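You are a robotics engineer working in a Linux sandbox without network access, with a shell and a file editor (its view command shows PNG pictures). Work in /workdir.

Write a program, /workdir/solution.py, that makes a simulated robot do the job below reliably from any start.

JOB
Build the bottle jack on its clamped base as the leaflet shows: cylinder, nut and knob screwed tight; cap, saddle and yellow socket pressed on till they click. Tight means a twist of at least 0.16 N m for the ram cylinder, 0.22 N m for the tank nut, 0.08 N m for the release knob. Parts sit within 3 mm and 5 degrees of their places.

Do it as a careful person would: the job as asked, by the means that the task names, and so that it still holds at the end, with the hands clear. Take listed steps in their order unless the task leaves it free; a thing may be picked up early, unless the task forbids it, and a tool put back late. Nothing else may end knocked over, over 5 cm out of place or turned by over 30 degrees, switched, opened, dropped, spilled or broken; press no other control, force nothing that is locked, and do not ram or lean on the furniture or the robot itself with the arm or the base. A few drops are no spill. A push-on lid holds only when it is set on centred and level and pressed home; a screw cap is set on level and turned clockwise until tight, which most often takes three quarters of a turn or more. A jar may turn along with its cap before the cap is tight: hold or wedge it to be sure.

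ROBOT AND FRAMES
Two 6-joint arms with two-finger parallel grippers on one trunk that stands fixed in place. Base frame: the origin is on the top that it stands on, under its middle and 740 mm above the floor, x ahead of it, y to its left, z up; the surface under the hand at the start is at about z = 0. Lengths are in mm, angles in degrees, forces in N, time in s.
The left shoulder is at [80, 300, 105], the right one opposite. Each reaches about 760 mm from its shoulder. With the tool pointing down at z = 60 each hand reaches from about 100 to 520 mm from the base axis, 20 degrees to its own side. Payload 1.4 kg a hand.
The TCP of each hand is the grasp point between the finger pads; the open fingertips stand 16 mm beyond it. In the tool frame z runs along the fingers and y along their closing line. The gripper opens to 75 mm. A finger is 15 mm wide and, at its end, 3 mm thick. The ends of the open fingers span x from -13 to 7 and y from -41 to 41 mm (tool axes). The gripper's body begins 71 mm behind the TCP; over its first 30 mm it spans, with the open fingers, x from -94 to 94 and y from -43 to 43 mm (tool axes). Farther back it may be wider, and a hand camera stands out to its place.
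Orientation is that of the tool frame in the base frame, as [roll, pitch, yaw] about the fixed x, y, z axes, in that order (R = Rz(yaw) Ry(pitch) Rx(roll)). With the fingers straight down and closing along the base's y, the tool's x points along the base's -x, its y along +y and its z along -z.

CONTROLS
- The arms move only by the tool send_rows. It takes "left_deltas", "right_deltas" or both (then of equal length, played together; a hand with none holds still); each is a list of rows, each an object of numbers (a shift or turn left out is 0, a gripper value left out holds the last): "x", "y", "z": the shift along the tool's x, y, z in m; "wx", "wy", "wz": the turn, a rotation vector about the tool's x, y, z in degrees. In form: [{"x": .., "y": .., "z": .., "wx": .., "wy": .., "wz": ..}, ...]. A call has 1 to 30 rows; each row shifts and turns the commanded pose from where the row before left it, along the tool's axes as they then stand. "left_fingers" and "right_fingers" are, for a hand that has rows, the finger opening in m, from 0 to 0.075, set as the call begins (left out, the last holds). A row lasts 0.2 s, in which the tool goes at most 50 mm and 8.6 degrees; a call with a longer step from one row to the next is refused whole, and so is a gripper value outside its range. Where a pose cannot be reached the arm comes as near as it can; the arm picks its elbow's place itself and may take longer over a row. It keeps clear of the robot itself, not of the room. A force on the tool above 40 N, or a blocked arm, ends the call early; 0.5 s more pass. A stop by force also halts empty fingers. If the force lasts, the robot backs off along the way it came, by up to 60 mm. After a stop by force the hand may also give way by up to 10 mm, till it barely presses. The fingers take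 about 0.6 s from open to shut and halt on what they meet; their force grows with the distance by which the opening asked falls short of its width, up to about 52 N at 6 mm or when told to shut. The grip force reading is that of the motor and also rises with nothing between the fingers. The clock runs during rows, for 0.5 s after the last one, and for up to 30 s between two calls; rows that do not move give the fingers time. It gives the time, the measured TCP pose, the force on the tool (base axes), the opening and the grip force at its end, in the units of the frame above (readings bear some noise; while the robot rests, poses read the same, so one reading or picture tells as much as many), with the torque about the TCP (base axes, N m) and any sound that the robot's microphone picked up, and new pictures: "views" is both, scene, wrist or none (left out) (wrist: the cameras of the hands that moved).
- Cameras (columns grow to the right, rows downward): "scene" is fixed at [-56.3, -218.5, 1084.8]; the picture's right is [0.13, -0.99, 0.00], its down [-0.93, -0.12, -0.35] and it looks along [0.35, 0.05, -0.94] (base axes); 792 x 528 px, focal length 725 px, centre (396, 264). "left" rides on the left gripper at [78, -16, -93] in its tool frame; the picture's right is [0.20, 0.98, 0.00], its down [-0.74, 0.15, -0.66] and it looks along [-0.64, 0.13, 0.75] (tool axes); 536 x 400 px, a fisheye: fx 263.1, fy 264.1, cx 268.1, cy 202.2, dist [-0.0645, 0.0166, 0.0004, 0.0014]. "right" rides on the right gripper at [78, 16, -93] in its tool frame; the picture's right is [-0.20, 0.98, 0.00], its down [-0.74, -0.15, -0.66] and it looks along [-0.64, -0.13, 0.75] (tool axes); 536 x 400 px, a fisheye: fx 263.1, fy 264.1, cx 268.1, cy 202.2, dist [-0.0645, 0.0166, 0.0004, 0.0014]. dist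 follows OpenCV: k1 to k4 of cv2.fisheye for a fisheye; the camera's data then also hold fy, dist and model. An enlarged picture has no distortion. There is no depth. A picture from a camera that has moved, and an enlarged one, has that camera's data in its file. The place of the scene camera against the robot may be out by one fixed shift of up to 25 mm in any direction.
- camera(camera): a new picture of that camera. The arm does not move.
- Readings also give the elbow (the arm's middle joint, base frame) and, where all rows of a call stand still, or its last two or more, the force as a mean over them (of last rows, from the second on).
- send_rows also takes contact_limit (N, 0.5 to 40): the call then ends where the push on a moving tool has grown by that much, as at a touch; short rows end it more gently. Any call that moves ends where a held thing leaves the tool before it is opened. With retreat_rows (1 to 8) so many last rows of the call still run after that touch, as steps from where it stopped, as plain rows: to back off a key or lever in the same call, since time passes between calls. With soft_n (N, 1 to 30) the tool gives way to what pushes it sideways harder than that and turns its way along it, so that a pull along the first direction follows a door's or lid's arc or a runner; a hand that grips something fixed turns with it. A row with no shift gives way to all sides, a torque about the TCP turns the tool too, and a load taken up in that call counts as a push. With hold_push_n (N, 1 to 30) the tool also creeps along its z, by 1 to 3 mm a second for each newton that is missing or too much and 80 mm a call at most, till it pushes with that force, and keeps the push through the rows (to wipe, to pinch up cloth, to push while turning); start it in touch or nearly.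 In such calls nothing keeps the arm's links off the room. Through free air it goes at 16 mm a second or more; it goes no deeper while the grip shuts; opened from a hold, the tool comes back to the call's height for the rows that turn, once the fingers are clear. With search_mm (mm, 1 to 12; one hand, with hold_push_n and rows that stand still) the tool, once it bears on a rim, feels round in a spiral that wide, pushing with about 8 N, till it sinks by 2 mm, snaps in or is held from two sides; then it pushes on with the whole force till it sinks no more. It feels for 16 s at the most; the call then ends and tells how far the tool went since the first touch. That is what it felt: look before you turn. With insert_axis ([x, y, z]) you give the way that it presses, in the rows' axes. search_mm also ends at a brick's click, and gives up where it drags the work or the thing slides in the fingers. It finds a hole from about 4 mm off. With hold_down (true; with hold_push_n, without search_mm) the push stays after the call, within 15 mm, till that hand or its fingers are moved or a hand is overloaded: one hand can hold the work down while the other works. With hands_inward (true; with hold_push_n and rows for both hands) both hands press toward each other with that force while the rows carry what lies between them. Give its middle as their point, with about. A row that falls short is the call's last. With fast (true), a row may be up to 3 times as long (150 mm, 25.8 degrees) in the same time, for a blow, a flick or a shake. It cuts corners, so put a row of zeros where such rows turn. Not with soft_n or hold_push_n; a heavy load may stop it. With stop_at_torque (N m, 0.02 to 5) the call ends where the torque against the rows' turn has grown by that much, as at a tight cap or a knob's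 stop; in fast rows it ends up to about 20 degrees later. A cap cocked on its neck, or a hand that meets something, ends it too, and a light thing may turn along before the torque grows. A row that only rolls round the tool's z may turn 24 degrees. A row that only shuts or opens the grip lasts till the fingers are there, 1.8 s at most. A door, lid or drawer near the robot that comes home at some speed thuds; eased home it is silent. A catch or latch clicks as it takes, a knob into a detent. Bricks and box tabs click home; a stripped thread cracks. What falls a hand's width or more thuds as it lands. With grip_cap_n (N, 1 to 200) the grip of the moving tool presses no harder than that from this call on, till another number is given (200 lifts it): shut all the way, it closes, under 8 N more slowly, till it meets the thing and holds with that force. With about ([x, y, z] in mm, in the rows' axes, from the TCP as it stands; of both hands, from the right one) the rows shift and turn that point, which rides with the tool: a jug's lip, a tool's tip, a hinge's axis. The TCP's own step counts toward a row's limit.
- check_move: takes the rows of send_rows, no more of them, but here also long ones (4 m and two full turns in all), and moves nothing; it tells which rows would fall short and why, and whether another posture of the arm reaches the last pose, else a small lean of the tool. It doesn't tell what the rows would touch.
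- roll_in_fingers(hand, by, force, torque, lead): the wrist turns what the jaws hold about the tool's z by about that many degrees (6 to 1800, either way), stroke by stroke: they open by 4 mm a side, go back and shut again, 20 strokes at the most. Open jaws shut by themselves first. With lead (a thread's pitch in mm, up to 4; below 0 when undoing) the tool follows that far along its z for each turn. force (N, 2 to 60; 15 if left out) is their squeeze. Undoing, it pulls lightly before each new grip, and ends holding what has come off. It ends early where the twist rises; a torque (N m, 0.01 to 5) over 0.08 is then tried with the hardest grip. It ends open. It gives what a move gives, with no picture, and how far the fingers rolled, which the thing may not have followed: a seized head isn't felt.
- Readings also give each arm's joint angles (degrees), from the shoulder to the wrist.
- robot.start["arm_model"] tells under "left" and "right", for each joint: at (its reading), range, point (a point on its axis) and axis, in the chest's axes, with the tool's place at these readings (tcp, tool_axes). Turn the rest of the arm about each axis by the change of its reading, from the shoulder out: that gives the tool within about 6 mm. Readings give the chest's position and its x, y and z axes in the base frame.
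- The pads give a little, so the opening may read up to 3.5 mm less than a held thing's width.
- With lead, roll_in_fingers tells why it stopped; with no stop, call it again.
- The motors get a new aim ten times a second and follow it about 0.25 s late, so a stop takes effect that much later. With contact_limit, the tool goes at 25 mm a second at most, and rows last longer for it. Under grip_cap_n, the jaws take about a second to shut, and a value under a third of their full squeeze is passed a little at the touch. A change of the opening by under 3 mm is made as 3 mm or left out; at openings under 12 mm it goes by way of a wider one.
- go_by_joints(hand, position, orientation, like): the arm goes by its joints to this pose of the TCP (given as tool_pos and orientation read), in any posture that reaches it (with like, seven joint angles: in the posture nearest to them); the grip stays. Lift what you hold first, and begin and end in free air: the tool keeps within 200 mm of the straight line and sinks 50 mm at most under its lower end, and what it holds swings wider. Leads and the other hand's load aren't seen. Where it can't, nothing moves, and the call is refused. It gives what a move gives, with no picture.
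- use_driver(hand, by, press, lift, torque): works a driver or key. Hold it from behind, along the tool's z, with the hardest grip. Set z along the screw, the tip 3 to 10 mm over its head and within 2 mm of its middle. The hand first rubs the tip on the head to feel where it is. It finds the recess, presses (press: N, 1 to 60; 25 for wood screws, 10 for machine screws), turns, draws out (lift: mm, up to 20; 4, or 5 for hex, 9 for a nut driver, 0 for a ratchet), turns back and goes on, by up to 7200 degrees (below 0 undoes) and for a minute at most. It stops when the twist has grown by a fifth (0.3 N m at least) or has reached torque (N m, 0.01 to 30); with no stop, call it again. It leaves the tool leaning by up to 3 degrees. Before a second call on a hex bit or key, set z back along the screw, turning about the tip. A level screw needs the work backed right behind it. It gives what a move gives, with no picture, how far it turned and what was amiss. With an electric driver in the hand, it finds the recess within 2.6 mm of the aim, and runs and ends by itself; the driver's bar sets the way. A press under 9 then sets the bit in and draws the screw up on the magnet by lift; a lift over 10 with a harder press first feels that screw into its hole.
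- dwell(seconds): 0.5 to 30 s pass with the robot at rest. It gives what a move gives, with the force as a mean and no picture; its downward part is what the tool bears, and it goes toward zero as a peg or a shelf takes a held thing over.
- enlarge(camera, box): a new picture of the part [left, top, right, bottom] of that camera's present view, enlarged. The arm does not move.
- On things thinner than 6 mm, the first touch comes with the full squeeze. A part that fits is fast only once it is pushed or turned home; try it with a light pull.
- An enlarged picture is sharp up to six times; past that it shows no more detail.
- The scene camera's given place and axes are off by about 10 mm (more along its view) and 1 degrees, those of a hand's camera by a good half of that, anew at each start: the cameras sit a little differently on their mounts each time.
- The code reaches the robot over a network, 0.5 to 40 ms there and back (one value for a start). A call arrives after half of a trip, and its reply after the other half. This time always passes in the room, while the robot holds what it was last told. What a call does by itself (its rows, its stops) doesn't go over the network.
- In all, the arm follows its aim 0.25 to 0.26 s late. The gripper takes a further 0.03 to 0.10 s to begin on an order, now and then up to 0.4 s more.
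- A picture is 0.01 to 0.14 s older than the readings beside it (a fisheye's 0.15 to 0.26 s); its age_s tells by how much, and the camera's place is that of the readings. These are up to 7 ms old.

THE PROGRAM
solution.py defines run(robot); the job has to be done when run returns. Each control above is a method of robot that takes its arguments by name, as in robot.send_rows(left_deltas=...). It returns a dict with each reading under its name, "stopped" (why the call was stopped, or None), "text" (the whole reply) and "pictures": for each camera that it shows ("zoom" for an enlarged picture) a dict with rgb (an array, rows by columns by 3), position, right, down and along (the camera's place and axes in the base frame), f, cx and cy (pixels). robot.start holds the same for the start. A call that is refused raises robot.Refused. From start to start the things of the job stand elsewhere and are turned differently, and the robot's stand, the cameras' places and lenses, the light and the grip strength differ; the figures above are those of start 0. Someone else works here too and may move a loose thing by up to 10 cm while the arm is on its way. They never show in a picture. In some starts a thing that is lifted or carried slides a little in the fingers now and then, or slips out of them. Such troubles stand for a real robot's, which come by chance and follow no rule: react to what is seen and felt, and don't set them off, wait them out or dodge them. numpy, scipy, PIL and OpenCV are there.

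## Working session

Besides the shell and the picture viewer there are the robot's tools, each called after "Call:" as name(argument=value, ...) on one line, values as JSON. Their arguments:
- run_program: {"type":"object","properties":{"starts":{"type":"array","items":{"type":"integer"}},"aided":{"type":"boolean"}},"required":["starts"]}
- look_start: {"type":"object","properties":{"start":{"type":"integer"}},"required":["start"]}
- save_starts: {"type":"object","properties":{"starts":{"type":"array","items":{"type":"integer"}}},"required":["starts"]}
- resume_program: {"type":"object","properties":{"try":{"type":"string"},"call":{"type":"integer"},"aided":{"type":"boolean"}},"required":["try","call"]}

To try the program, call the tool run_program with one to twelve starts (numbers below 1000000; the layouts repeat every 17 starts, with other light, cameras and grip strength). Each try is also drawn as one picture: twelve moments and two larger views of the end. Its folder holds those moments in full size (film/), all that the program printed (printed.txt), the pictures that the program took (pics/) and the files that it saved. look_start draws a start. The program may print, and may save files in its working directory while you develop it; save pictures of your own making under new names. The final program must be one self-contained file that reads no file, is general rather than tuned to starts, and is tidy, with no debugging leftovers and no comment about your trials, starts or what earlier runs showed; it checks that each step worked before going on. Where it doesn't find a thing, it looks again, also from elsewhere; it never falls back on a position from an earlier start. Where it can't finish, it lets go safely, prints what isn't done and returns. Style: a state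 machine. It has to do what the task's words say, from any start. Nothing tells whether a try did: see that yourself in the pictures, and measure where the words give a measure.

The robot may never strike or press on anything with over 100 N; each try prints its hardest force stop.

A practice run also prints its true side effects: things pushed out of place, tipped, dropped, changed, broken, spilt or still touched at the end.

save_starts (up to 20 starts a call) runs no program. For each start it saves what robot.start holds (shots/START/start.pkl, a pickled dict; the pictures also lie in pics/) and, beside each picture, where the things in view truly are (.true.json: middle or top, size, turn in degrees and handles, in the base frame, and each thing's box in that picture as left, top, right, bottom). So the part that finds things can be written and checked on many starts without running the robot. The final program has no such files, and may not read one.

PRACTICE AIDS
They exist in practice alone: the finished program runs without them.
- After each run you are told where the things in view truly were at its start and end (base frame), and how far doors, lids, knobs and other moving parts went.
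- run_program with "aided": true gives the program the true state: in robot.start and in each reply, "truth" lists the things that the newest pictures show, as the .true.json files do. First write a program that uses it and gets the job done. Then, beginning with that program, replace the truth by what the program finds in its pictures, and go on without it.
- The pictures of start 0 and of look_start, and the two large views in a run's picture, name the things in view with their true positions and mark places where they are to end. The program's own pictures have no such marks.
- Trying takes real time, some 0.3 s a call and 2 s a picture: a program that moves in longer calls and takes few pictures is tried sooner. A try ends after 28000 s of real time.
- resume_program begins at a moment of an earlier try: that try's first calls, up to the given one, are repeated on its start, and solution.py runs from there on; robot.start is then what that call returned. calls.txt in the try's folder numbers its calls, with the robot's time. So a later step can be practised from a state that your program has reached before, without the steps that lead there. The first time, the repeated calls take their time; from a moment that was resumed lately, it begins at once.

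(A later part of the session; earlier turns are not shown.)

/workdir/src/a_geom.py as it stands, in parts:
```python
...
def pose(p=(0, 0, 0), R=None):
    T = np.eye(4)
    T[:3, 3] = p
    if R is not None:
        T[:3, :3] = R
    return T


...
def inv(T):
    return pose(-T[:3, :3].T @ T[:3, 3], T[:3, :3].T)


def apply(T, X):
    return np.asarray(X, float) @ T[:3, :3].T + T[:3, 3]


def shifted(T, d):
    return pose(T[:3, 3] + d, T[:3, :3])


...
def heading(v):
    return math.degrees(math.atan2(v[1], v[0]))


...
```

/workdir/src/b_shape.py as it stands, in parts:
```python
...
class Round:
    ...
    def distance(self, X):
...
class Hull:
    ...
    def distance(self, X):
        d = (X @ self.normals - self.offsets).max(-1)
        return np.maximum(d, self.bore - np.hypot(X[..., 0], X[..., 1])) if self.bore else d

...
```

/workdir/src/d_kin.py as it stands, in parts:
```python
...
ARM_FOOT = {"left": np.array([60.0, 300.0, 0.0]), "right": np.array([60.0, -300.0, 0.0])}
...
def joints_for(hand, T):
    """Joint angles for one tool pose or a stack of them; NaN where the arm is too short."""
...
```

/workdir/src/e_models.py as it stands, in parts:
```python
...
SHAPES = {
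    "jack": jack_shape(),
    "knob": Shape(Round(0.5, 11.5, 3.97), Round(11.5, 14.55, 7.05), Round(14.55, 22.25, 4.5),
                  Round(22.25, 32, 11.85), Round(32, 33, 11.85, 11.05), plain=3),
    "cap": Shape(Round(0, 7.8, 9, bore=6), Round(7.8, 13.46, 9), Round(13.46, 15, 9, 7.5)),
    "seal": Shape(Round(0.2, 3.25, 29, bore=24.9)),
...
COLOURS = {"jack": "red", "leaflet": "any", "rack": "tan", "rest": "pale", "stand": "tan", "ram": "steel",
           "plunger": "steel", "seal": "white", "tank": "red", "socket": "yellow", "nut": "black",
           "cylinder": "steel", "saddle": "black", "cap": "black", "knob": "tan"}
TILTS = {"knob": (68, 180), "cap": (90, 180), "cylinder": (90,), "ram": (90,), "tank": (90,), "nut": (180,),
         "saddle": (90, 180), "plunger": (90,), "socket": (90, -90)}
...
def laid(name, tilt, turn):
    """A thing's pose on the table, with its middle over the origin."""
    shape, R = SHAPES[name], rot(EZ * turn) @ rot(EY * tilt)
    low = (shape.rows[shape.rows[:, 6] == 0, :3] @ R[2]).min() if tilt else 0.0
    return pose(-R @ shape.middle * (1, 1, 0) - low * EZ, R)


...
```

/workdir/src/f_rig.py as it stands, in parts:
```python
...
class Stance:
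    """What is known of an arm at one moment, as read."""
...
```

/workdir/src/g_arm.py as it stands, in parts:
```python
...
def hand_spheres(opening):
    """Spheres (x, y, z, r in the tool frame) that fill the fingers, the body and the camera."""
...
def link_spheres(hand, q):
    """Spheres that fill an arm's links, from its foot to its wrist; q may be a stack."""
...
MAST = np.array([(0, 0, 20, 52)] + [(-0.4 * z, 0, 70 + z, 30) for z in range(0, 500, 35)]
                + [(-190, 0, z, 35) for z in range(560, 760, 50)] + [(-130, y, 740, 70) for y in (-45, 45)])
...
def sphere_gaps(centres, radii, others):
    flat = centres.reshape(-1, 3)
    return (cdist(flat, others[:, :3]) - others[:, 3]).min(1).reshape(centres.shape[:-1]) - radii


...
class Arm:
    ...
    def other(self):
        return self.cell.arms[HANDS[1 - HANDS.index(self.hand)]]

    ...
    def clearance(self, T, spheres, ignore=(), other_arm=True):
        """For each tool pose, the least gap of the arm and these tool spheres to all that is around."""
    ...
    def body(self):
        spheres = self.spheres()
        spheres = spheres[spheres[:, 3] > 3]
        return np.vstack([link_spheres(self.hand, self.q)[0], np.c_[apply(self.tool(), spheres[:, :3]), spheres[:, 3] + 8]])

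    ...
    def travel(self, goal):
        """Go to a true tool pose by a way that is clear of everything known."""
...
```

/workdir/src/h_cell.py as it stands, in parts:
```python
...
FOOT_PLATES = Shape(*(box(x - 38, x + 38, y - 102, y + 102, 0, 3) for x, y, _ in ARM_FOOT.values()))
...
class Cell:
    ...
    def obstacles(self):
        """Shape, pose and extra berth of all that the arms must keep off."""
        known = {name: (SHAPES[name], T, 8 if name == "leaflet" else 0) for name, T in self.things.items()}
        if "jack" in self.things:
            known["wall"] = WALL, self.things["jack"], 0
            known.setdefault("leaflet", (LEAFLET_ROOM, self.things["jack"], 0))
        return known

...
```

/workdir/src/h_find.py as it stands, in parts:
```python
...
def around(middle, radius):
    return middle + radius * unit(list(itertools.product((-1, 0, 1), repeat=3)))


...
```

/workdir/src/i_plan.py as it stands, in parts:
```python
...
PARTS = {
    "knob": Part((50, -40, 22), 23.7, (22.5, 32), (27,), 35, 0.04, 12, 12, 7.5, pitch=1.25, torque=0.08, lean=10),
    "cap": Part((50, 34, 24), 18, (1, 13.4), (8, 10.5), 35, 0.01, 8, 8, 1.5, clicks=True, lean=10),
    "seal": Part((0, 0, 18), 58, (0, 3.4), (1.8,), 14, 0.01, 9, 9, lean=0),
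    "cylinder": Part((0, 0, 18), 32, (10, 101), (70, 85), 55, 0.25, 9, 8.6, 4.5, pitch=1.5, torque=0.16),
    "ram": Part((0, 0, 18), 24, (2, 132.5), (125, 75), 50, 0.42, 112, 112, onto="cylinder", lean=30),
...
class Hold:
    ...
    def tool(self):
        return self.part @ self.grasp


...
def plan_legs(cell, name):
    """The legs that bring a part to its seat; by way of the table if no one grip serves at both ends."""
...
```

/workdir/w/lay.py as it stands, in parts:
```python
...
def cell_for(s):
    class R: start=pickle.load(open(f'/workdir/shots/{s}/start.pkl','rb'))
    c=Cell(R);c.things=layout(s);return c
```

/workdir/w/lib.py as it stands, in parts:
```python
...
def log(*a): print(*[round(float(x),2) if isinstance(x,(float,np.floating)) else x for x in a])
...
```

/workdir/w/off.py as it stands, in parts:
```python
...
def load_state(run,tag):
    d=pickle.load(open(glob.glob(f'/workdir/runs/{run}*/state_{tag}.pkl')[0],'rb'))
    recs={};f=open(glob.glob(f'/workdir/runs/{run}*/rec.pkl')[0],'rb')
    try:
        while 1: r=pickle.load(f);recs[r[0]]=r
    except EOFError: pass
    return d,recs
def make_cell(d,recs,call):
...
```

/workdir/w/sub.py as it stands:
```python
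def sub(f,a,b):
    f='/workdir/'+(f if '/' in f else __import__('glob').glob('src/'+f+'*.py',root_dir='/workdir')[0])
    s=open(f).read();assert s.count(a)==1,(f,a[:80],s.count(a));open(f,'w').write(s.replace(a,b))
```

```bash
cd /workdir/w; cat > a14.py <<'E'
from off import *
for run,tag in [('029_start117','nut'),('029_start129','nut'),('029_start133','cap')]:
    d,recs=load_state(run,tag)
    for l in open(glob.glob(f'../runs/{run}/log.txt')[0]):
        if 'SETBACK' in l and 'reach' in l:
            k=int(l[1:].split('|')[0]);r=recs[k];h=r[1];q=joints_for(h,r[3]);sp=hand_spheres(66);c=make_cell(d,recs,k);o=c.arms[h].other()
            L=np.vstack([link_spheres(o.hand,o.q)[0],MAST]);A=np.vstack([np.c_[apply(r[3],sp[:,:3]),sp[:,3]],link_spheres(h,q)[0]]);G=cdist(A[:,:3],L[:,:3])-L[:,3]-A[:,3:];i,j=np.unravel_index(G.argmin(),G.shape)
            print(run,k,h,o.q.round(),G.min().round(),i,j,(A[i,:3]-ARM_FOOT[o.hand]).round(),'plate',(FOOT_PLATES.distance(A[:,:3],200)-A[:,3]).min().round())
E
python3 a14.py; ./lg 029_start121 764 800 | grep -v " > " | cut -c1-180 | head -40
```

```text
029_start117 586 right [ 54. -25.  -9.  -9.   0.   1.] 6.0 20 3 [ 35. -43. 176.] plate -10.0
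029_start117 602 right [ 54. -21. -18.  -4.  -0.   1.] 13.0 10 1 [71. -4. 95.] plate -10.0
029_start117 620 right [ 56. -25. -10.  -8.  -1.  -0.] 14.0 0 1 [ 58. -21. 121.] plate -10.0
029_start117 632 right [ 56. -25. -10.  -8.  -1.  -0.] 14.0 0 1 [ 57. -22. 121.] plate -10.0
029_start117 651 right [ 56. -25. -10.  -8.  -1.  -0.] 13.0 13 1 [ 73.  -1. 100.] plate -10.0
029_start117 662 right [ 56. -25. -10.  -8.  -1.  -0.] 11.0 14 1 [ 73.   3. 107.] plate -10.0
029_start117 681 right [ 56. -25. -10.  -8.  -1.  -0.] 14.0 13 1 [ 73.  -4. 104.] plate -10.0
029_start117 693 right [ 56. -25. -10.  -8.  -1.  -0.] 13.0 13 1 [ 71.  -7. 106.] plate -10.0
029_start129 565 right [ 55. -25.  -9.  -9.  -0.   0.] 9.0 18 1 [ 67. -24. 116.] plate -10.0
029_start129 577 right [ 55. -25.  -9.  -9.  -0.   0.] 9.0 18 1 [ 66. -25. 117.] plate -10.0
029_start129 592 right [ 55. -25.  -9.  -9.  -0.   0.] 15.0 19 1 [ 65. -24. 133.] plate -10.0
029_start133 271 left [-54. -25. -10.  -8.  -1.  -0.] -4.0 41 1 [ 35.  44. 109.] plate -10.0
029_start133 286 left [-54. -25. -11.  -8.  -1.  -0.] 12.0 41 1 [ 70.  30. 103.] plate -10.0
764 sight right plunger 0.3 0.05 0.43 [1.85 0.34 0.4 -2.07 -1.16 -0.07]
771 held plunger 0.81 0.12 0.72 [-0.55 0.21 -0.09 0.04 0.45 0.01]
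771 STATE carry plunger
772 SETBACK carry stopped in row 5 (right hand): the held thing left the tool; the commanded pose is now the measured one
772 STATE recover plunger
773 STATE locate plunger
774 STATE seek plunger
775 wide scene
776 sight scene plunger 0.23 -0.04 0.64 [3.68 -0.1 0.16 0.03 0.02 -0.02]
777 examine scene plunger [80.01 59.08 5.71] [(0.31, 0.54, 0.79, 90), (0.26, 0.53, 0.79, 90), (0.16, 0.4, 1.0, 0)]
778 examine scene plunger [254.38 -96.03 5.93] [(0.31, 0.5, 1.0, 90), (0.3, 0.47, 1.0, 90), (0.23, 0.22, 0.78, 90), (0.22, 0.18, 0.78, 90), (0.2, 0.12, 0.93, 0)]
781 wide left
782 sight left plunger 0.18 -0.05 0.7 [-4.36 4.57 -0.8 0.06 0.03 0.02]
783 examine left plunger [321.86 102.22 6.68] [(0.6, 0.46, 1.0, 90), (0.6, 0.46, 1.0, 90)]
783 found plunger [322.04 101.98 5.92] -75.77
783 STATE locate plunger
786 examine left plunger [303.63 160.05 6.51] [(0.66, 0.45, 1.0, 90), (0.66, 0.43, 1.0, 90), (0.23, 0.47, 1.0, 0)]
786 locate plunger left [(0.87, [322.0, 102.0, 6.0], 90), (0.52, [305.0, 154.0, -0.0], 0)]
788 examine left plunger [304.18 159.02 6.88] [(0.57, 0.23, 1.0, 90), (0.36, 0.5, 1.0, 90)]
788 locate plunger left [(0.75, [322.0, 102.0, 6.0], 90), (0.35, [305.0, 154.0, -0.0], 0)]
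788 STATE plan plunger
788 PLAN plunger -1000.0 []
788 PLAN plunger -1000.0 []
788 PLAN plunger -1000.0 []
788 PLAN plunger -1000.0 []
788 SETBACK plan no hand can get at the plunger
788 STATE recover plunger
789 STATE locate plunger
792 examine left plunger [322.1 101.67 6.48] [(0.58, 0.23, 1.0, 90), (0.35, 0.48, 0.99, 90)]
792 locate plunger left [(0.68, [322.0, 102.0, 6.0], 90)]
794 examine left plunger [322.71 103.46 9.85] [(0.67, 0.53, 0.92, 90), (0.51, 0.55, 0.93, 90)]
794 locate plunger left [(0.77, [321.0, 102.0, 6.0], 90)]
794 STATE plan plunger
794 PLAN plunger -1000.0 []
794 PLAN plunger -1000.0 []
794 PLAN plunger -1000.0 []
794 PLAN plunger -1000.0 []
794 SETBACK plan no hand can get at the plunger
794 STATE recover plunger
795 STATE locate plunger
```

```bash
cd /workdir/w; python3 - <<'E'
from sub import sub
sub('g_a','''    def clearance(self, T, spheres, ignore=(), other_arm=True):
        """For each tool pose, the least gap of the arm and these tool spheres to all that is around."""
''','''    def clearance(self, T, spheres, ignore=(), parked=False):
        """For each tool pose, the least gap of the arm and these tool spheres to all that is around.

        The other arm counts as it stands, or as it will stand once it is parked.
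        """
''')
sub('g_a','''        others = self.other().body() if other_arm else np.zeros((0, 4))
        gaps = sphere_gaps(centres, radii + 8, np.vstack([MAST, others]))
        gaps = np.minimum(gaps, (centres[..., 2] - radii) * np.where(radii > 5, 1, 4))
''','''        gaps = np.minimum(gaps, (centres[..., 2] - radii) * np.where(radii > 5, 1, 4))
''')
sub('g_a','''        radii = radii + np.clip((radii - 6) * 0.35, 0, 8)
''','''        other = self.other()
        others = link_spheres(other.hand, PARKED[other.hand])[0] if parked else other.body()
        gaps = sphere_gaps(centres, radii + self.berth - 3, np.vstack([MAST, others]))
        radii = radii + np.clip((radii - 6) * 0.35, 0, 8)
''')
sub('g_a','''        q = np.array([55.0 if self.hand == "left" else -55.0, -25, -10, -8, 0, 0])
        if np.abs(self.q - q).max() > 8:
            self.travel(self.cell.rig.tool(Stance(self.hand, q)))
''','''        if np.abs(self.q - PARKED[self.hand]).max() > 8:
            self.travel(self.cell.rig.tool(Stance(self.hand, PARKED[self.hand])))
''')
sub('g_a','''WAYS_OUT = ''','''PARKED = {"left": np.array([55.0, -25, -10, -8, 0, 0]), "right": np.array([-55.0, -25, -10, -8, 0, 0])}
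WAYS_OUT = ''')
sub('i_p','[self.name], False)','[self.name], parked=True)')
E
cat lay.py; cat > a15.py <<'E'
from lay import *
import lib
def setup(s,n):
    c=cell_for(s);c.absent=set(COLOURS)
    J=c.things['jack']=c.things['stand']@pose((-236,-56,0));c.rig.x[:3]=J[0,3],J[1,3],heading(J[:3,0])
    for m,p in PARTS.items():
        if m==n: break
        c.things[m]=J@pose(p.seat)
    return c,J
def drop(c,J,n,tilt,rng):
    a=c.things.pop(n)[:3,3]
    while 1:
        T=shifted(laid(n,tilt,rng.uniform(0,360)),(a+(J[:3,3]-a)*rng.uniform(0,.9)+rng.normal(0,50,3))*(1,1,0));P=apply(T,SHAPES[n].rows[:,:3])
        if all((sh.distance(apply(inv(U),P),50)-SHAPES[n].rows[:,6]).min()>GAP for sh,U,_ in c.obstacles().values()) and FOOT_PLATES.distance(P,50).min()>30: c.things[n]=T;return
GAP=12
if __name__=='__main__':
  N=int(sys.argv[1])
  for n in sys.argv[2:]:
    n,_,tl=n.partition(':')
    for tilt in ([int(tl)] if tl else TILTS.get(n,(0,))):
        res=[];t=time.time()
        for k in range(N):
            rng=np.random.default_rng(k);c,J=setup([0,2,3,4,5,6,8,9,10,11][k%10],n);drop(c,J,n,tilt,rng);L=[];lib.log=lambda *a:L.append(a)
            legs=plan_legs(c,n);res.append(f'{L[-1][2]:.1f}'+''.join(f'/{l[1]}' for l in L[-1][3]))
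        print(n,tilt,*res,f'{(time.time()-t)/N:.1f}s',flush=True)
E
(python3 a15.py 6 knob cap seal cylinder ram > p1.txt 2>&1 & python3 a15.py 6 tank nut saddle plunger socket > p2.txt 2>&1; wait); cat p1.txt p2.txt
```

```text
from lib import *
import json
NAMES={'tank seal':'seal','jack ram':'ram','oil tank':'tank','pump plunger':'plunger','overload valve cap':'cap','release knob':'knob','ram cylinder':'cylinder','tank nut':'nut','jack saddle':'saddle','handle socket':'socket','valve stand':'stand','tube rack':'rack','seal rest':'rest','leaflet':'leaflet'}
def layout(s):
    o={}
    for c in ('scene','left','right'):
        for t in json.load(open(f'/workdir/shots/{s}/pics/000_{c}.true.json'))['things']:
            o[NAMES[t['name']]]=pose((*t['centre'][:2],t['foot_top_z'][0] if not t['tilt'] else 0),rot(EZ*(t['yaw']+30*(t['name']=='tank nut'))))
    return o
def cell_for(s):
    class R: start=pickle.load(open(f'/workdir/shots/{s}/start.pkl','rb'))
    c=Cell(R);c.things=layout(s);return c
knob 68 -2.8/40 -2.7/40 -5.9/40 -9.1/90/50 -9.9/100/50 -2.8/40 3.3s
knob 180 -1000.0 -1000.0 -1000.0 -1000.0 -1000.0 -1000.0 1.0s
cap 90 -1000.0 -1000.0 -1000.0 -1000.0 -1000.0 -1000.0 38.6s
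cap 180 -1000.0 -1000.0 -1000.0 -1000.0 -1000.0 -1000.0 6.4s
seal 0 -1000.0 -4.5/0 -4.5/0 -4.4/0 -4.7/0 -4.4/0 0.7s
cylinder 90 -1000.0 -1000.0 -7.7/50/20 -17.2/130/50/20 -7.9/50/20 -1000.0 2.8s
ram 90 -7.7/70/40 -8.0/70/30 -8.8/70/40 -9.2/60/30 -8.3/60/40 -7.3/60/40 12.1s
tank 90 -2.2/60 -2.1/70 -2.3/70 -1.9/60 -3.7/70 -2.5/60 0.6s
nut 180 -1000.0 -1000.0 -1000.0 -1000.0 -1000.0 -1000.0 0.3s
saddle 90 -4.0/70 -3.5/60 -6.6/60 -3.5/70 -3.7/60 -11.7/110/70 1.2s
saddle 180 -1000.0 -1000.0 -1000.0 -1000.0 -1000.0 -1000.0 4.0s
plunger 90 -1000.0 -1000.0 -1000.0 -1000.0 -1000.0 -1000.0 4.0s
socket 90 -1000.0 -1000.0 -1000.0 -1000.0 -1000.0 -1000.0 3.3s
socket -90 -1000.0 -1000.0 -6.3/70 -15.6/60/70 -5.4/60 -13.5/90/60 0.9s
```

```bash
cd /workdir && ls -la . src w | head -150 && wc -l src/*.py
```

```text
.:
total 168
drwxr-xr-x  9 agent agent   4096 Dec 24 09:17 .
drwxr-xr-x 22 root  root    4096 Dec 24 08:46 ..
drwxr-xr-x  2 agent agent   4096 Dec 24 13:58 __pycache__
drwxr-xr-x  2 agent agent   4096 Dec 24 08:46 pics
drwxr-xr-x 71 agent agent   4096 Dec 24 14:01 runs
drwxr-xr-x 19 agent agent   4096 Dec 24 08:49 shots
-rw-r--r--  1 agent agent 128021 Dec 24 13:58 solution.py
drwxr-xr-x  2 agent agent   4096 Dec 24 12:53 src
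drwxr-xr-x  3 agent agent   4096 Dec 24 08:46 start0
drwxr-xr-x  2 agent agent   4096 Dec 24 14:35 w

src:
total 164
drwxr-xr-x 2 agent agent  4096 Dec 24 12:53 .
drwxr-xr-x 9 agent agent  4096 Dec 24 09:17 ..
-rw-r--r-- 1 agent agent   402 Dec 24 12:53 0_doc.py
-rw-r--r-- 1 agent agent  2188 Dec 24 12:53 a_geom.py
-rw-r--r-- 1 agent agent  8342 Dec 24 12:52 b_shape.py
-rw-r--r-- 1 agent agent 14971 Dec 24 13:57 c_pic.py
-rw-r--r-- 1 agent agent  4017 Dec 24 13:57 d_kin.py
-rw-r--r-- 1 agent agent  5535 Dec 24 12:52 e_models.py
-rw-r--r-- 1 agent agent  6871 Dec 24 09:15 f_rig.py
-rw-r--r-- 1 agent agent 17007 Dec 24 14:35 g_arm.py
-rw-r--r-- 1 agent agent 15540 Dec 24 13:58 h_cell.py
-rw-r--r-- 1 agent agent 16783 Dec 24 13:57 h_find.py
-rw-r--r-- 1 agent agent 13690 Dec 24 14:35 i_plan.py
-rw-r--r-- 1 agent agent 10259 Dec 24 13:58 k_work.py
-rw-r--r-- 1 agent agent  8446 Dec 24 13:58 l_job.py
-rw-r--r-- 1 agent agent    59 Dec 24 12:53 z_run.py

w:
total 336856
drwxr-xr-x 2 agent agent      4096 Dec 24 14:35 .
drwxr-xr-x 9 agent agent      4096 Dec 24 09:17 ..
-rw-r--r-- 1 agent agent      1111 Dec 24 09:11 D.pkl
-rw-r--r-- 1 agent agent       335 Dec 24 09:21 a1.py
-rw-r--r-- 1 agent agent       777 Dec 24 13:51 a10.py
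-rw-r--r-- 1 agent agent       776 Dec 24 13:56 a11.py
-rw-r--r-- 1 agent agent       351 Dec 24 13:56 a12.py
-rw-r--r-- 1 agent agent       955 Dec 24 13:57 a13.py
-rw-r--r-- 1 agent agent       750 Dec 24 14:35 a14.py
-rw-r--r-- 1 agent agent      1207 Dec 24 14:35 a15.py
-rw-r--r-- 1 agent agent      4048 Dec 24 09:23 a2.py
-rw-r--r-- 1 agent agent       722 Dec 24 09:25 a3.py
-rw-r--r-- 1 agent agent       424 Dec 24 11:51 a4.py
-rw-r--r-- 1 agent agent       585 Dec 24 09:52 a5.py
-rw-r--r-- 1 agent agent      1099 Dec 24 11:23 a6.py
-rw-r--r-- 1 agent agent      1730 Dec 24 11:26 a7.py
-rw-r--r-- 1 agent agent       944 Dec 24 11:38 a8.py
-rw-r--r-- 1 agent agent       839 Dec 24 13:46 a9.py
-rw-r--r-- 1 agent agent      2623 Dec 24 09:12 armfit.py
-rw-r--r-- 1 agent agent  12546661 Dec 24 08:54 base0.pkl
-rw-r--r-- 1 agent agent      1207 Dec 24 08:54 base0.py
-rw-r--r-- 1 agent agent 285288045 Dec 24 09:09 basefit.pkl
-rw-r--r-- 1 agent agent       716 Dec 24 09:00 basefit.py
-rw-r--r-- 1 agent agent       392 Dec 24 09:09 basefit2.py
-rw-r--r-- 1 agent agent      1802 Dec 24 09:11 basefit3.py
-rw-r--r-- 1 agent agent      1689 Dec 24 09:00 basem.py
-rw-r--r-- 1 agent agent        12 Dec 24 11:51 cfg.py
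-rw-r--r-- 1 agent agent      4173 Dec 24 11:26 dev.py
-rw-r--r-- 1 agent agent      1959 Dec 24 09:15 dims.py
-rw-r--r-- 1 agent agent      2278 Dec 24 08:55 exp1.py
-rw-r--r-- 1 agent agent      1905 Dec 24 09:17 exp2.py
-rw-r--r-- 1 agent agent      2021 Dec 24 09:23 exp3.py
-rw-r--r-- 1 agent agent      2503 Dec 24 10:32 exp4.py
-rw-r--r-- 1 agent agent      1206 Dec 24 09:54 exp5.py
-rw-r--r-- 1 agent agent      1546 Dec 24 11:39 exp6.py
-rw-r--r-- 1 agent agent       349 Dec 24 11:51 exp7.py
-rw-r--r-- 1 agent agent      1015 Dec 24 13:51 exp8.py
-rw-r--r-- 1 agent agent      1551 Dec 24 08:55 exp_util.py
-rw-r--r-- 1 agent agent      1629 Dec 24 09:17 fake.py
-rwxr-xr-x 1 agent agent       189 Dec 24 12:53 final.sh
-rw-r--r-- 1 agent agent  27653985 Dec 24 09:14 fing.pkl
-rw-r--r-- 1 agent agent      1063 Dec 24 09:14 fing0.py
-rw-r--r-- 1 agent agent      1154 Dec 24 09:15 fing1.py
-rw-r--r-- 1 agent agent      1206 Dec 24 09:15 fing2.py
-rw-r--r-- 1 agent agent      1402 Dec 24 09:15 gT.pkl
-rw-r--r-- 1 agent agent       771 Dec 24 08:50 kin0.py
-rw-r--r-- 1 agent agent       783 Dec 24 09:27 lay.py
-rw-r--r-- 1 agent agent       463 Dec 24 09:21 ld.py
-rw-r--r-- 1 agent agent   2530555 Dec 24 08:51 leaf.png
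-rwxr-xr-x 1 agent agent       316 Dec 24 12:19 lg
-rw-r--r-- 1 agent agent      1972 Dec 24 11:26 lib.py
-rw-r--r-- 1 agent agent   2459182 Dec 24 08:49 m0.png
-rw-r--r-- 1 agent agent   2571539 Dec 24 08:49 m1.png
-rw-r--r-- 1 agent agent   2596054 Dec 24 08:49 m2.png
-rw-r--r-- 1 agent agent   2529781 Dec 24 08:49 m3.png
-rw-r--r-- 1 agent agent    654782 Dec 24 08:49 m4.png
-rwxr-xr-x 1 agent agent       167 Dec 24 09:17 mk.sh
-rw-r--r-- 1 agent agent       609 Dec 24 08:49 mont.py
-rw-r--r-- 1 agent agent      1996 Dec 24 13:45 off.py
-rw-r--r-- 1 agent agent       366 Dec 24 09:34 ov.py
-rw-r--r-- 1 agent agent       465 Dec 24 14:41 p1.txt
-rw-r--r-- 1 agent agent       453 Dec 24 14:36 p2.txt
-rw-r--r-- 1 agent agent   2176614 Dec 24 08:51 parts.png
-rw-r--r-- 1 agent agent    950827 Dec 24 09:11 poses.pkl
-rw-r--r-- 1 agent agent     54608 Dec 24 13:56 selfc.npy
-rw-r--r-- 1 agent agent       667 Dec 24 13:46 stat.py
-rw-r--r-- 1 agent agent       217 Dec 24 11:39 sub.py
-rwxr-xr-x 1 agent agent       242 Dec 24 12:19 sum
-rw-r--r-- 1 agent agent    849625 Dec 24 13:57 t.png
-rw-r--r-- 1 agent agent   1806781 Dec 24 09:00 t2.png
-rw-r--r-- 1 agent agent       491 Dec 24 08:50 tab.py
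     7 src/0_doc.py
   100 src/a_geom.py
   179 src/b_shape.py
   277 src/c_pic.py
    86 src/d_kin.py
    95 src/e_models.py
   149 src/f_rig.py
   336 src/g_arm.py
   276 src/h_cell.py
   284 src/h_find.py
   250 src/i_plan.py
   244 src/k_work.py
   210 src/l_job.py
     3 src/z_run.py
  2496 total
```

```bash
cd /workdir && cat src/i_plan.py
```

```text
# ---------------------------------------------------------------------------
# The parts, in the leaflet's order, and how to get each to its seat
# ---------------------------------------------------------------------------

@dataclasses.dataclass(frozen=True)
class Part:
    seat: tuple          # its foot in the jack's frame, when home
    width: float         # across the grip
    band: tuple          # the heights between which it can be gripped
    heights: tuple       # where to grip it
    squeeze: float       # N
    mass: float          # kg
    clear: float         # it is free of the jack this far over the seat,
    fine: float          # the close fit begins here,
    stop: float = 0.0    # and here it meets its thread or its catch
    onto: str = "jack"   # the thing that centres it
    over: str = ""       # the loose part that it covers
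    clicks: bool = False
    pitch: float = 0.0
    torque: float = 0.0  # N m that count as tight
    lean: float = 20.0   # the favoured lean of the tool
    yaws: int = 24       # like grips around its axis


PARTS = {
    "knob": Part((50, -40, 22), 23.7, (22.5, 32), (27,), 35, 0.04, 12, 12, 7.5, pitch=1.25, torque=0.08, lean=10),
    "cap": Part((50, 34, 24), 18, (1, 13.4), (8, 10.5), 35, 0.01, 8, 8, 1.5, clicks=True, lean=10),
    "seal": Part((0, 0, 18), 58, (0, 3.4), (1.8,), 14, 0.01, 9, 9, lean=0),
    "cylinder": Part((0, 0, 18), 32, (10, 101), (70, 85), 55, 0.25, 9, 8.6, 4.5, pitch=1.5, torque=0.16),
    "ram": Part((0, 0, 18), 24, (2, 132.5), (125, 75), 50, 0.42, 112, 112, onto="cylinder", lean=30),
    "tank": Part((0, 0, 22), 56, (5, 99), (65, 80), 35, 0.25, 139, 4.6, over="seal", lean=30),
    "nut": Part((0, 0, 122), 44, (10.5, 22.5), (17.5, 19), 45, 0.15, 39, 20.5, 4.5, "ram", "tank", pitch=1.5, torque=0.22, yaws=6),
    "saddle": Part((0, 0, 152), 30, (0.5, 15), (8,), 50, 0.07, 8, 8, 1.5, "ram", clicks=True),
    "plunger": Part((92, -2, 24), 12, (39, 58), (50,), 35, 0.05, 36, 36),
    "socket": Part((92, 5, 74), 19, (22.3, 22.3), (22.3,), 50, 0.05, 10, 10, 6.5, over="plunger", clicks=True, lean=10, yaws=1),
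}
FINGERS_DOWN = np.diag([-1.0, 1.0, -1.0])
HOVER = 14.0
IMPOSSIBLE = -1000.0
Grasps = collections.namedtuple("Grasps", "poses worth widths ways")


def jaw_opening(name, width, gap=5.0):
    return min(75.0, width + 2 * gap + 6 * (name == "nut"))


def grip_lines(name):
    """For each side from which a part can be gripped: its frame, the width there, what the pads touch, and a handicap."""
    part = PARTS[name]
    if name != "socket":
        return [(np.eye(4), part.width, np.outer(np.linspace(*part.band, 80), EZ), 0)]
    tube, mouth = np.linspace((0, -31, 22.3), (0, 31, 22.3), 80), np.linspace((-9, 0, 22.3), (9, 0, 22.3), 80)
    return ([(pose((0, y, 0)) @ spin(yaw), part.width, tube, 0) for y in (2, 10) for yaw in (90, -90)]
            + [(spin(yaw) @ pose(-4 * EX), 64, mouth, 1) for yaw in (0, 180)])


@functools.lru_cache(maxsize=None)
def grasps(name):
    """Tool poses in the part's frame, the worth and width of each, and its three ways out (shifts in the tool's axes)."""
    part, shape, found = PARTS[name], SHAPES[name], []
    depths = (9.5, 13.5) if name == "seal" else (0,) if name in ("cylinder", "tank") else (0, 4, 8, 10.5)
    for frame, width, contact, handicap in grip_lines(name):
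        length = norm(contact[-1] - contact[0])
        hand, shut = hand_spheres(width + 6), np.vstack([hand_spheres(0), hand_spheres(width / 2)])
        for lean, height, depth in itertools.product(range(-170, 181, 10), part.heights, depths):
            G = frame @ pose(height * EZ, rot(EY * -lean) @ FINGERS_DOWN) @ pose(-depth * EZ)
            x, _, z = apply(inv(G), contact).T
            pad = length * np.mean((z < 16) & (z > -14) & (x < 6) & (x > 0.886 * z - 20))
            if (shape.distance(apply(G, hand[:, :3]), 45) - hand[:, 3] < 2 + 2 * (hand[:, 2] < -60)).any():
                continue
            ways = []
            for way in WAYS_OUT:
                reaches = np.arange(10, 125, 5)
                gaps = (shape.distance(apply(G, shut[:, :3] + reaches[:, None, None] * way), 55) - shut[:, 3]).min(1)
                hits = (shape.distance(apply(G, hand[:, :3] + reaches[:, None, None] * way), 45) - hand[:, 3]).min() < 0
                ways.append(way * reaches[np.argmax(gaps > 12)] if gaps.max() > 12 and not hits else np.full(3, np.nan))
            worth = 3 * min(pad / min(length, 18), 1) - 3 - abs(lean - part.lean) / 40 - depth / 30 - 2 * (depth > 12)
            found.append((G, worth - handicap, width, ways))
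    return Grasps(*(np.array(column) for column in zip(*found)))


def raised(T, height):
    T = np.array(T)
    T[..., 2, 3] += height
    return T


def backed_off(T, way):
    T = np.array(T)
    T[..., :3, 3] += (T[..., :3, :3] @ way[..., None])[..., 0]
    return T


class Site:
    """A pose of a part, and how well each grasp of each hand can take or leave it there."""

    def __init__(self, cell, name, T, lift, seat=False, taken=False):
        self.cell, self.name, self.T, self.lift, self.seat, self.taken = cell, name, T, lift, seat, taken
        self.screwing = seat and PARTS[name].pitch > 0
        yaws = 24 if self.screwing else PARTS[name].yaws
        self.turns = np.array([spin(360 * k / yaws) for k in range(yaws)])
        G, _, _, ways = grasps(name)
        self.tools = tools = T @ self.turns @ G[:, None]
        self.merit, self.checked = np.full((2, *tools.shape[:2], 3), IMPOSSIBLE), False
        for merit, arm in zip(self.merit, cell.arms.values()):
            g, k = np.nonzero(tools[..., 2, 2] < -0.15)
            reach = arm.margin(tools[g, k]) > 2
            g, k = g[reach], k[reach]
            margin = np.min([arm.margin(raised(tools[g, k], height)) for height in (0, lift)], 0)
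            overhang = np.linalg.norm(tools[g, k, :2, 3] - apply(T, SHAPES[name].middle)[:2], axis=1)
            strain = np.abs(arm.joints(tools[g, k])[:, 4:]) @ (1 / 150, 1 / 300) + np.maximum(overhang * PARTS[name].mass - 5, 0)
            for tried in cell.tried:
                strain += (np.abs(tools[g, k] - tried)[:, :3] < (0.3, 0.3, 0.3, 30)).all((1, 2))
            for w in range(3):
                least = np.minimum(margin, arm.margin(backed_off(tools[g, k], ways[g, w])) + 1)
                merit[g, k, w] = np.where(least > 2, np.minimum(least - 8, 0) / 5 - strain - 0.4 * w, IMPOSSIBLE)
        self.sum_up()

    def room(self, arm, tools, pending):
        """The clearance of the pending grasps, with the jaws open and shut."""
        gaps, widths = np.full(pending.shape, -1.0), grasps(self.name).widths
        for width in set(widths):
            these, shut = pending & (widths == width)[:, None], hand_spheres(width)
            if these.any():
                spheres = np.vstack([hand_spheres(jaw_opening(self.name, width, 4)), shut[shut[:, 2] > -5]])
                gaps[these] = arm.clearance(tools[these], spheres, [self.name], parked=True)
        return gaps

    def check_room(self):
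        """Take into account what stands around."""
        lowest = 2 + 6 * self.seat if self.name == "seal" else -3 * (self.seat and PARTS[self.name].clicks)
        for merit, arm in zip(self.merit, self.cell.arms.values()):
            room = self.room(arm, raised(self.tools, lowest), merit.max(2) > IMPOSSIBLE)
            room = np.minimum(room, self.room(arm, raised(self.tools, self.lift), room > 0))
            pending = room > 0
            for w in range(3):
                gaps = np.where(pending & (merit[..., w] > IMPOSSIBLE), room, -1)
                for share in (0.45, 1):
                    tools = backed_off(self.tools, share * grasps(self.name).ways[:, None, w])
                    gaps = np.minimum(gaps, self.room(arm, tools, gaps > 0))
                merit[..., w] = np.where(gaps > 0, merit[..., w] - 6 / (np.abs(gaps) + 1.5), IMPOSSIBLE)
                pending &= gaps < np.minimum(room, 6)
        self.checked = True
        self.sum_up()

    def sum_up(self):
        self.total = self.merit.max(3)
        if self.screwing:
            free = np.cumprod([np.roll(self.total > -4, k, axis=2) for k in range(1, 9)], 0)
            self.sweep = 15 * free.sum(0)
            self.total = np.where(self.sweep >= 60, self.total + (self.sweep - 120) / 40, IMPOSSIBLE)
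            if self.taken:
                self.total[..., np.arange(24) % (24 // PARTS[self.name].yaws) > 0] = IMPOSSIBLE
        self.worth = self.total.max(2)

    def hold(self, hand, g):
        """The best way for a hand to use a grasp here."""
        G, _, widths, ways = grasps(self.name)
        k = self.total[hand, g].argmax()
        return Hold(self.cell.arms[HANDS[hand]], self.T, self.turns[k] @ G[g], widths[g],
                    ways[g, self.merit[hand, g, k].argmax()], self.lift, self.sweep[hand, g, k] if self.screwing else 0)


@dataclasses.dataclass
class Hold:
    arm: Arm
    part: np.ndarray    # the part's pose
    grasp: np.ndarray   # the tool in the part's frame
    width: float
    way: np.ndarray     # the way out of it
    lift: float
    sweep: float        # degrees that the tool can turn clockwise from here

    def tool(self):
        return self.part @ self.grasp


def best_chain(sites):
    """The best chain of legs from the first site to the last, each leg a pair of holds; and its worth."""
    grasp_worth = grasps(sites[0].name).worth
    while True:
        worth = np.array([site.worth + grasp_worth / 2 for site in sites]).reshape(len(sites), -1)
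        legs = np.array([(worth + row).max(1) for row in worth]) - 3
        chains, totals = [[0, k] for k in range(len(sites))], legs[0]
        for _ in range(2):
            longer = totals[:, None] + legs
            chains = [chains[via] + [k] if longer[via, k] > totals[k] else chains[k]
                      for k, via in enumerate(longer.argmax(0))]
            totals = np.maximum(totals, longer.max(0))
        chain = chains[-1]
        if totals[-1] < IMPOSSIBLE / 2:
            return [], IMPOSSIBLE
        unchecked = [sites[k] for k in chain if not sites[k].checked]
        if not unchecked:
            choices = [divmod(int((worth[a] + worth[b]).argmax()), len(grasp_worth)) for a, b in zip(chain, chain[1:])]
            return [(sites[a].hold(*c), sites[b].hold(*c)) for a, b, c in zip(chain, chain[1:], choices)], totals[-1] + 3
        unchecked[0].check_room()


def free_places(cell, name, count):
    """Poses on the table, among the things but well clear of them, in which a part can be put down."""
    feet = np.array(list(ARM_FOOT.values()))
    planes = ConvexHull(np.vstack([feet] + [T[:3, 3] for T in cell.things.values()])[:, :2]).equations
    spots = TABLE_GRID[(TABLE_GRID[:, :2] @ planes[:, :2].T + planes[:, 2]).max(1) < 0]
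    gaps = np.min([sphere_gaps(spots, 0, MAST), FOOT_PLATES.distance(spots, 200)]
                  + [shape.distance(apply(inv(T), spots), 200) for other, (shape, T, _) in cell.obstacles().items()
                     if other != name], 0)
    hands = (np.abs(cdist(spots, feet) - 365) < 155).sum(1)
    merit = np.minimum(gaps - SHAPES[name].radius - 55, 0) / 10 + (0, 4, 4.4) @ np.eye(3)[:, hands] + cell.chance.random(len(spots))
    tilts = [tilt for tilt in (0, *TILTS.get(name, ())) if tilt < 180 and (name, tilt) != ("knob", 0)]
    return [shifted(laid(name, tilts[k % len(tilts) * (k % 3 > 0)], cell.chance.uniform(0, 360)), spot * (1, 1, 0))
            for k, spot in enumerate(spots[np.argsort(-merit)[:count]])]


def plan_legs(cell, name):
    """The legs that bring a part to its seat; by way of the table if no one grip serves at both ends."""
    part, T = PARTS[name], cell.things[name]
    seat = Site(cell, name, cell.rig.jack() @ pose(part.seat), part.clear + HOVER, seat=True)
    off = (inv(seat.T) @ T)[:3, 3]
    lift = 28 if name in ("ram", "plunger") else 15
    if norm(off[:2]) < 5 and off[2] < part.clear:
        lift = seat.lift - off[2]
        if part.pitch and off[2] < part.stop + 1:
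            return best_chain([Site(cell, name, T, 0, seat=True, taken=True)] * 2)[0]
    flip = pose(2 * SHAPES[name].middle, rot(EY * 180))
    sources = [Site(cell, name, U, lift) for U in [T] + [T @ flip] * (name in EITHER_WAY and tilt_of(T) > 45)]
    spares = []
    for _ in range(4):
        legs, worth = max((best_chain([source, *spares, seat]) for source in sources), key=lambda plan: plan[1])
        log("PLAN", name, worth, [(a.arm.hand, round(angle_between(a.grasp[:3, 2], -EZ)), a.grasp[2, 3].round(), b.part[:3, 3].round().tolist(), b.sweep) for a, b in legs])  # dev
        if worth > (IMPOSSIBLE if spares else -7):
            break
        spares += [Site(cell, name, U, 15) for U in free_places(cell, name, 15)]
    return legs


def plan_aside(cell, arm):
    """A hold in which the part that a hand has can be put on the table, whatever its grip."""
    name, grasp = arm.held, inv(arm.grip)
    places = np.array([T @ spin(turn) if name != "socket" else twisted(T, np.r_[np.zeros(5), turn])
                       for T in free_places(cell, name, 30) for turn in range(0, 360, 15)])
    margins = np.minimum(arm.margin(places @ grasp), arm.margin(raised(places @ grasp, 20)))
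    places, margins = places[margins > 2], margins[margins > 2]
    if not len(places):
        raise Setback(f"there is no place for the {name}")
    gaps = arm.clearance(places @ grasp, hand_spheres(jaw_opening(name, arm.width)))
    best = (np.minimum(gaps, 0) + np.minimum(gaps, 10) / 10 + np.minimum(margins, 10) / 10 + 2 * places[:, 2, 2]).argmax()
    return Hold(arm, raised(places[best], max(-gaps[best], 0)), grasp, arm.width, np.zeros(3), 20, 0)
```

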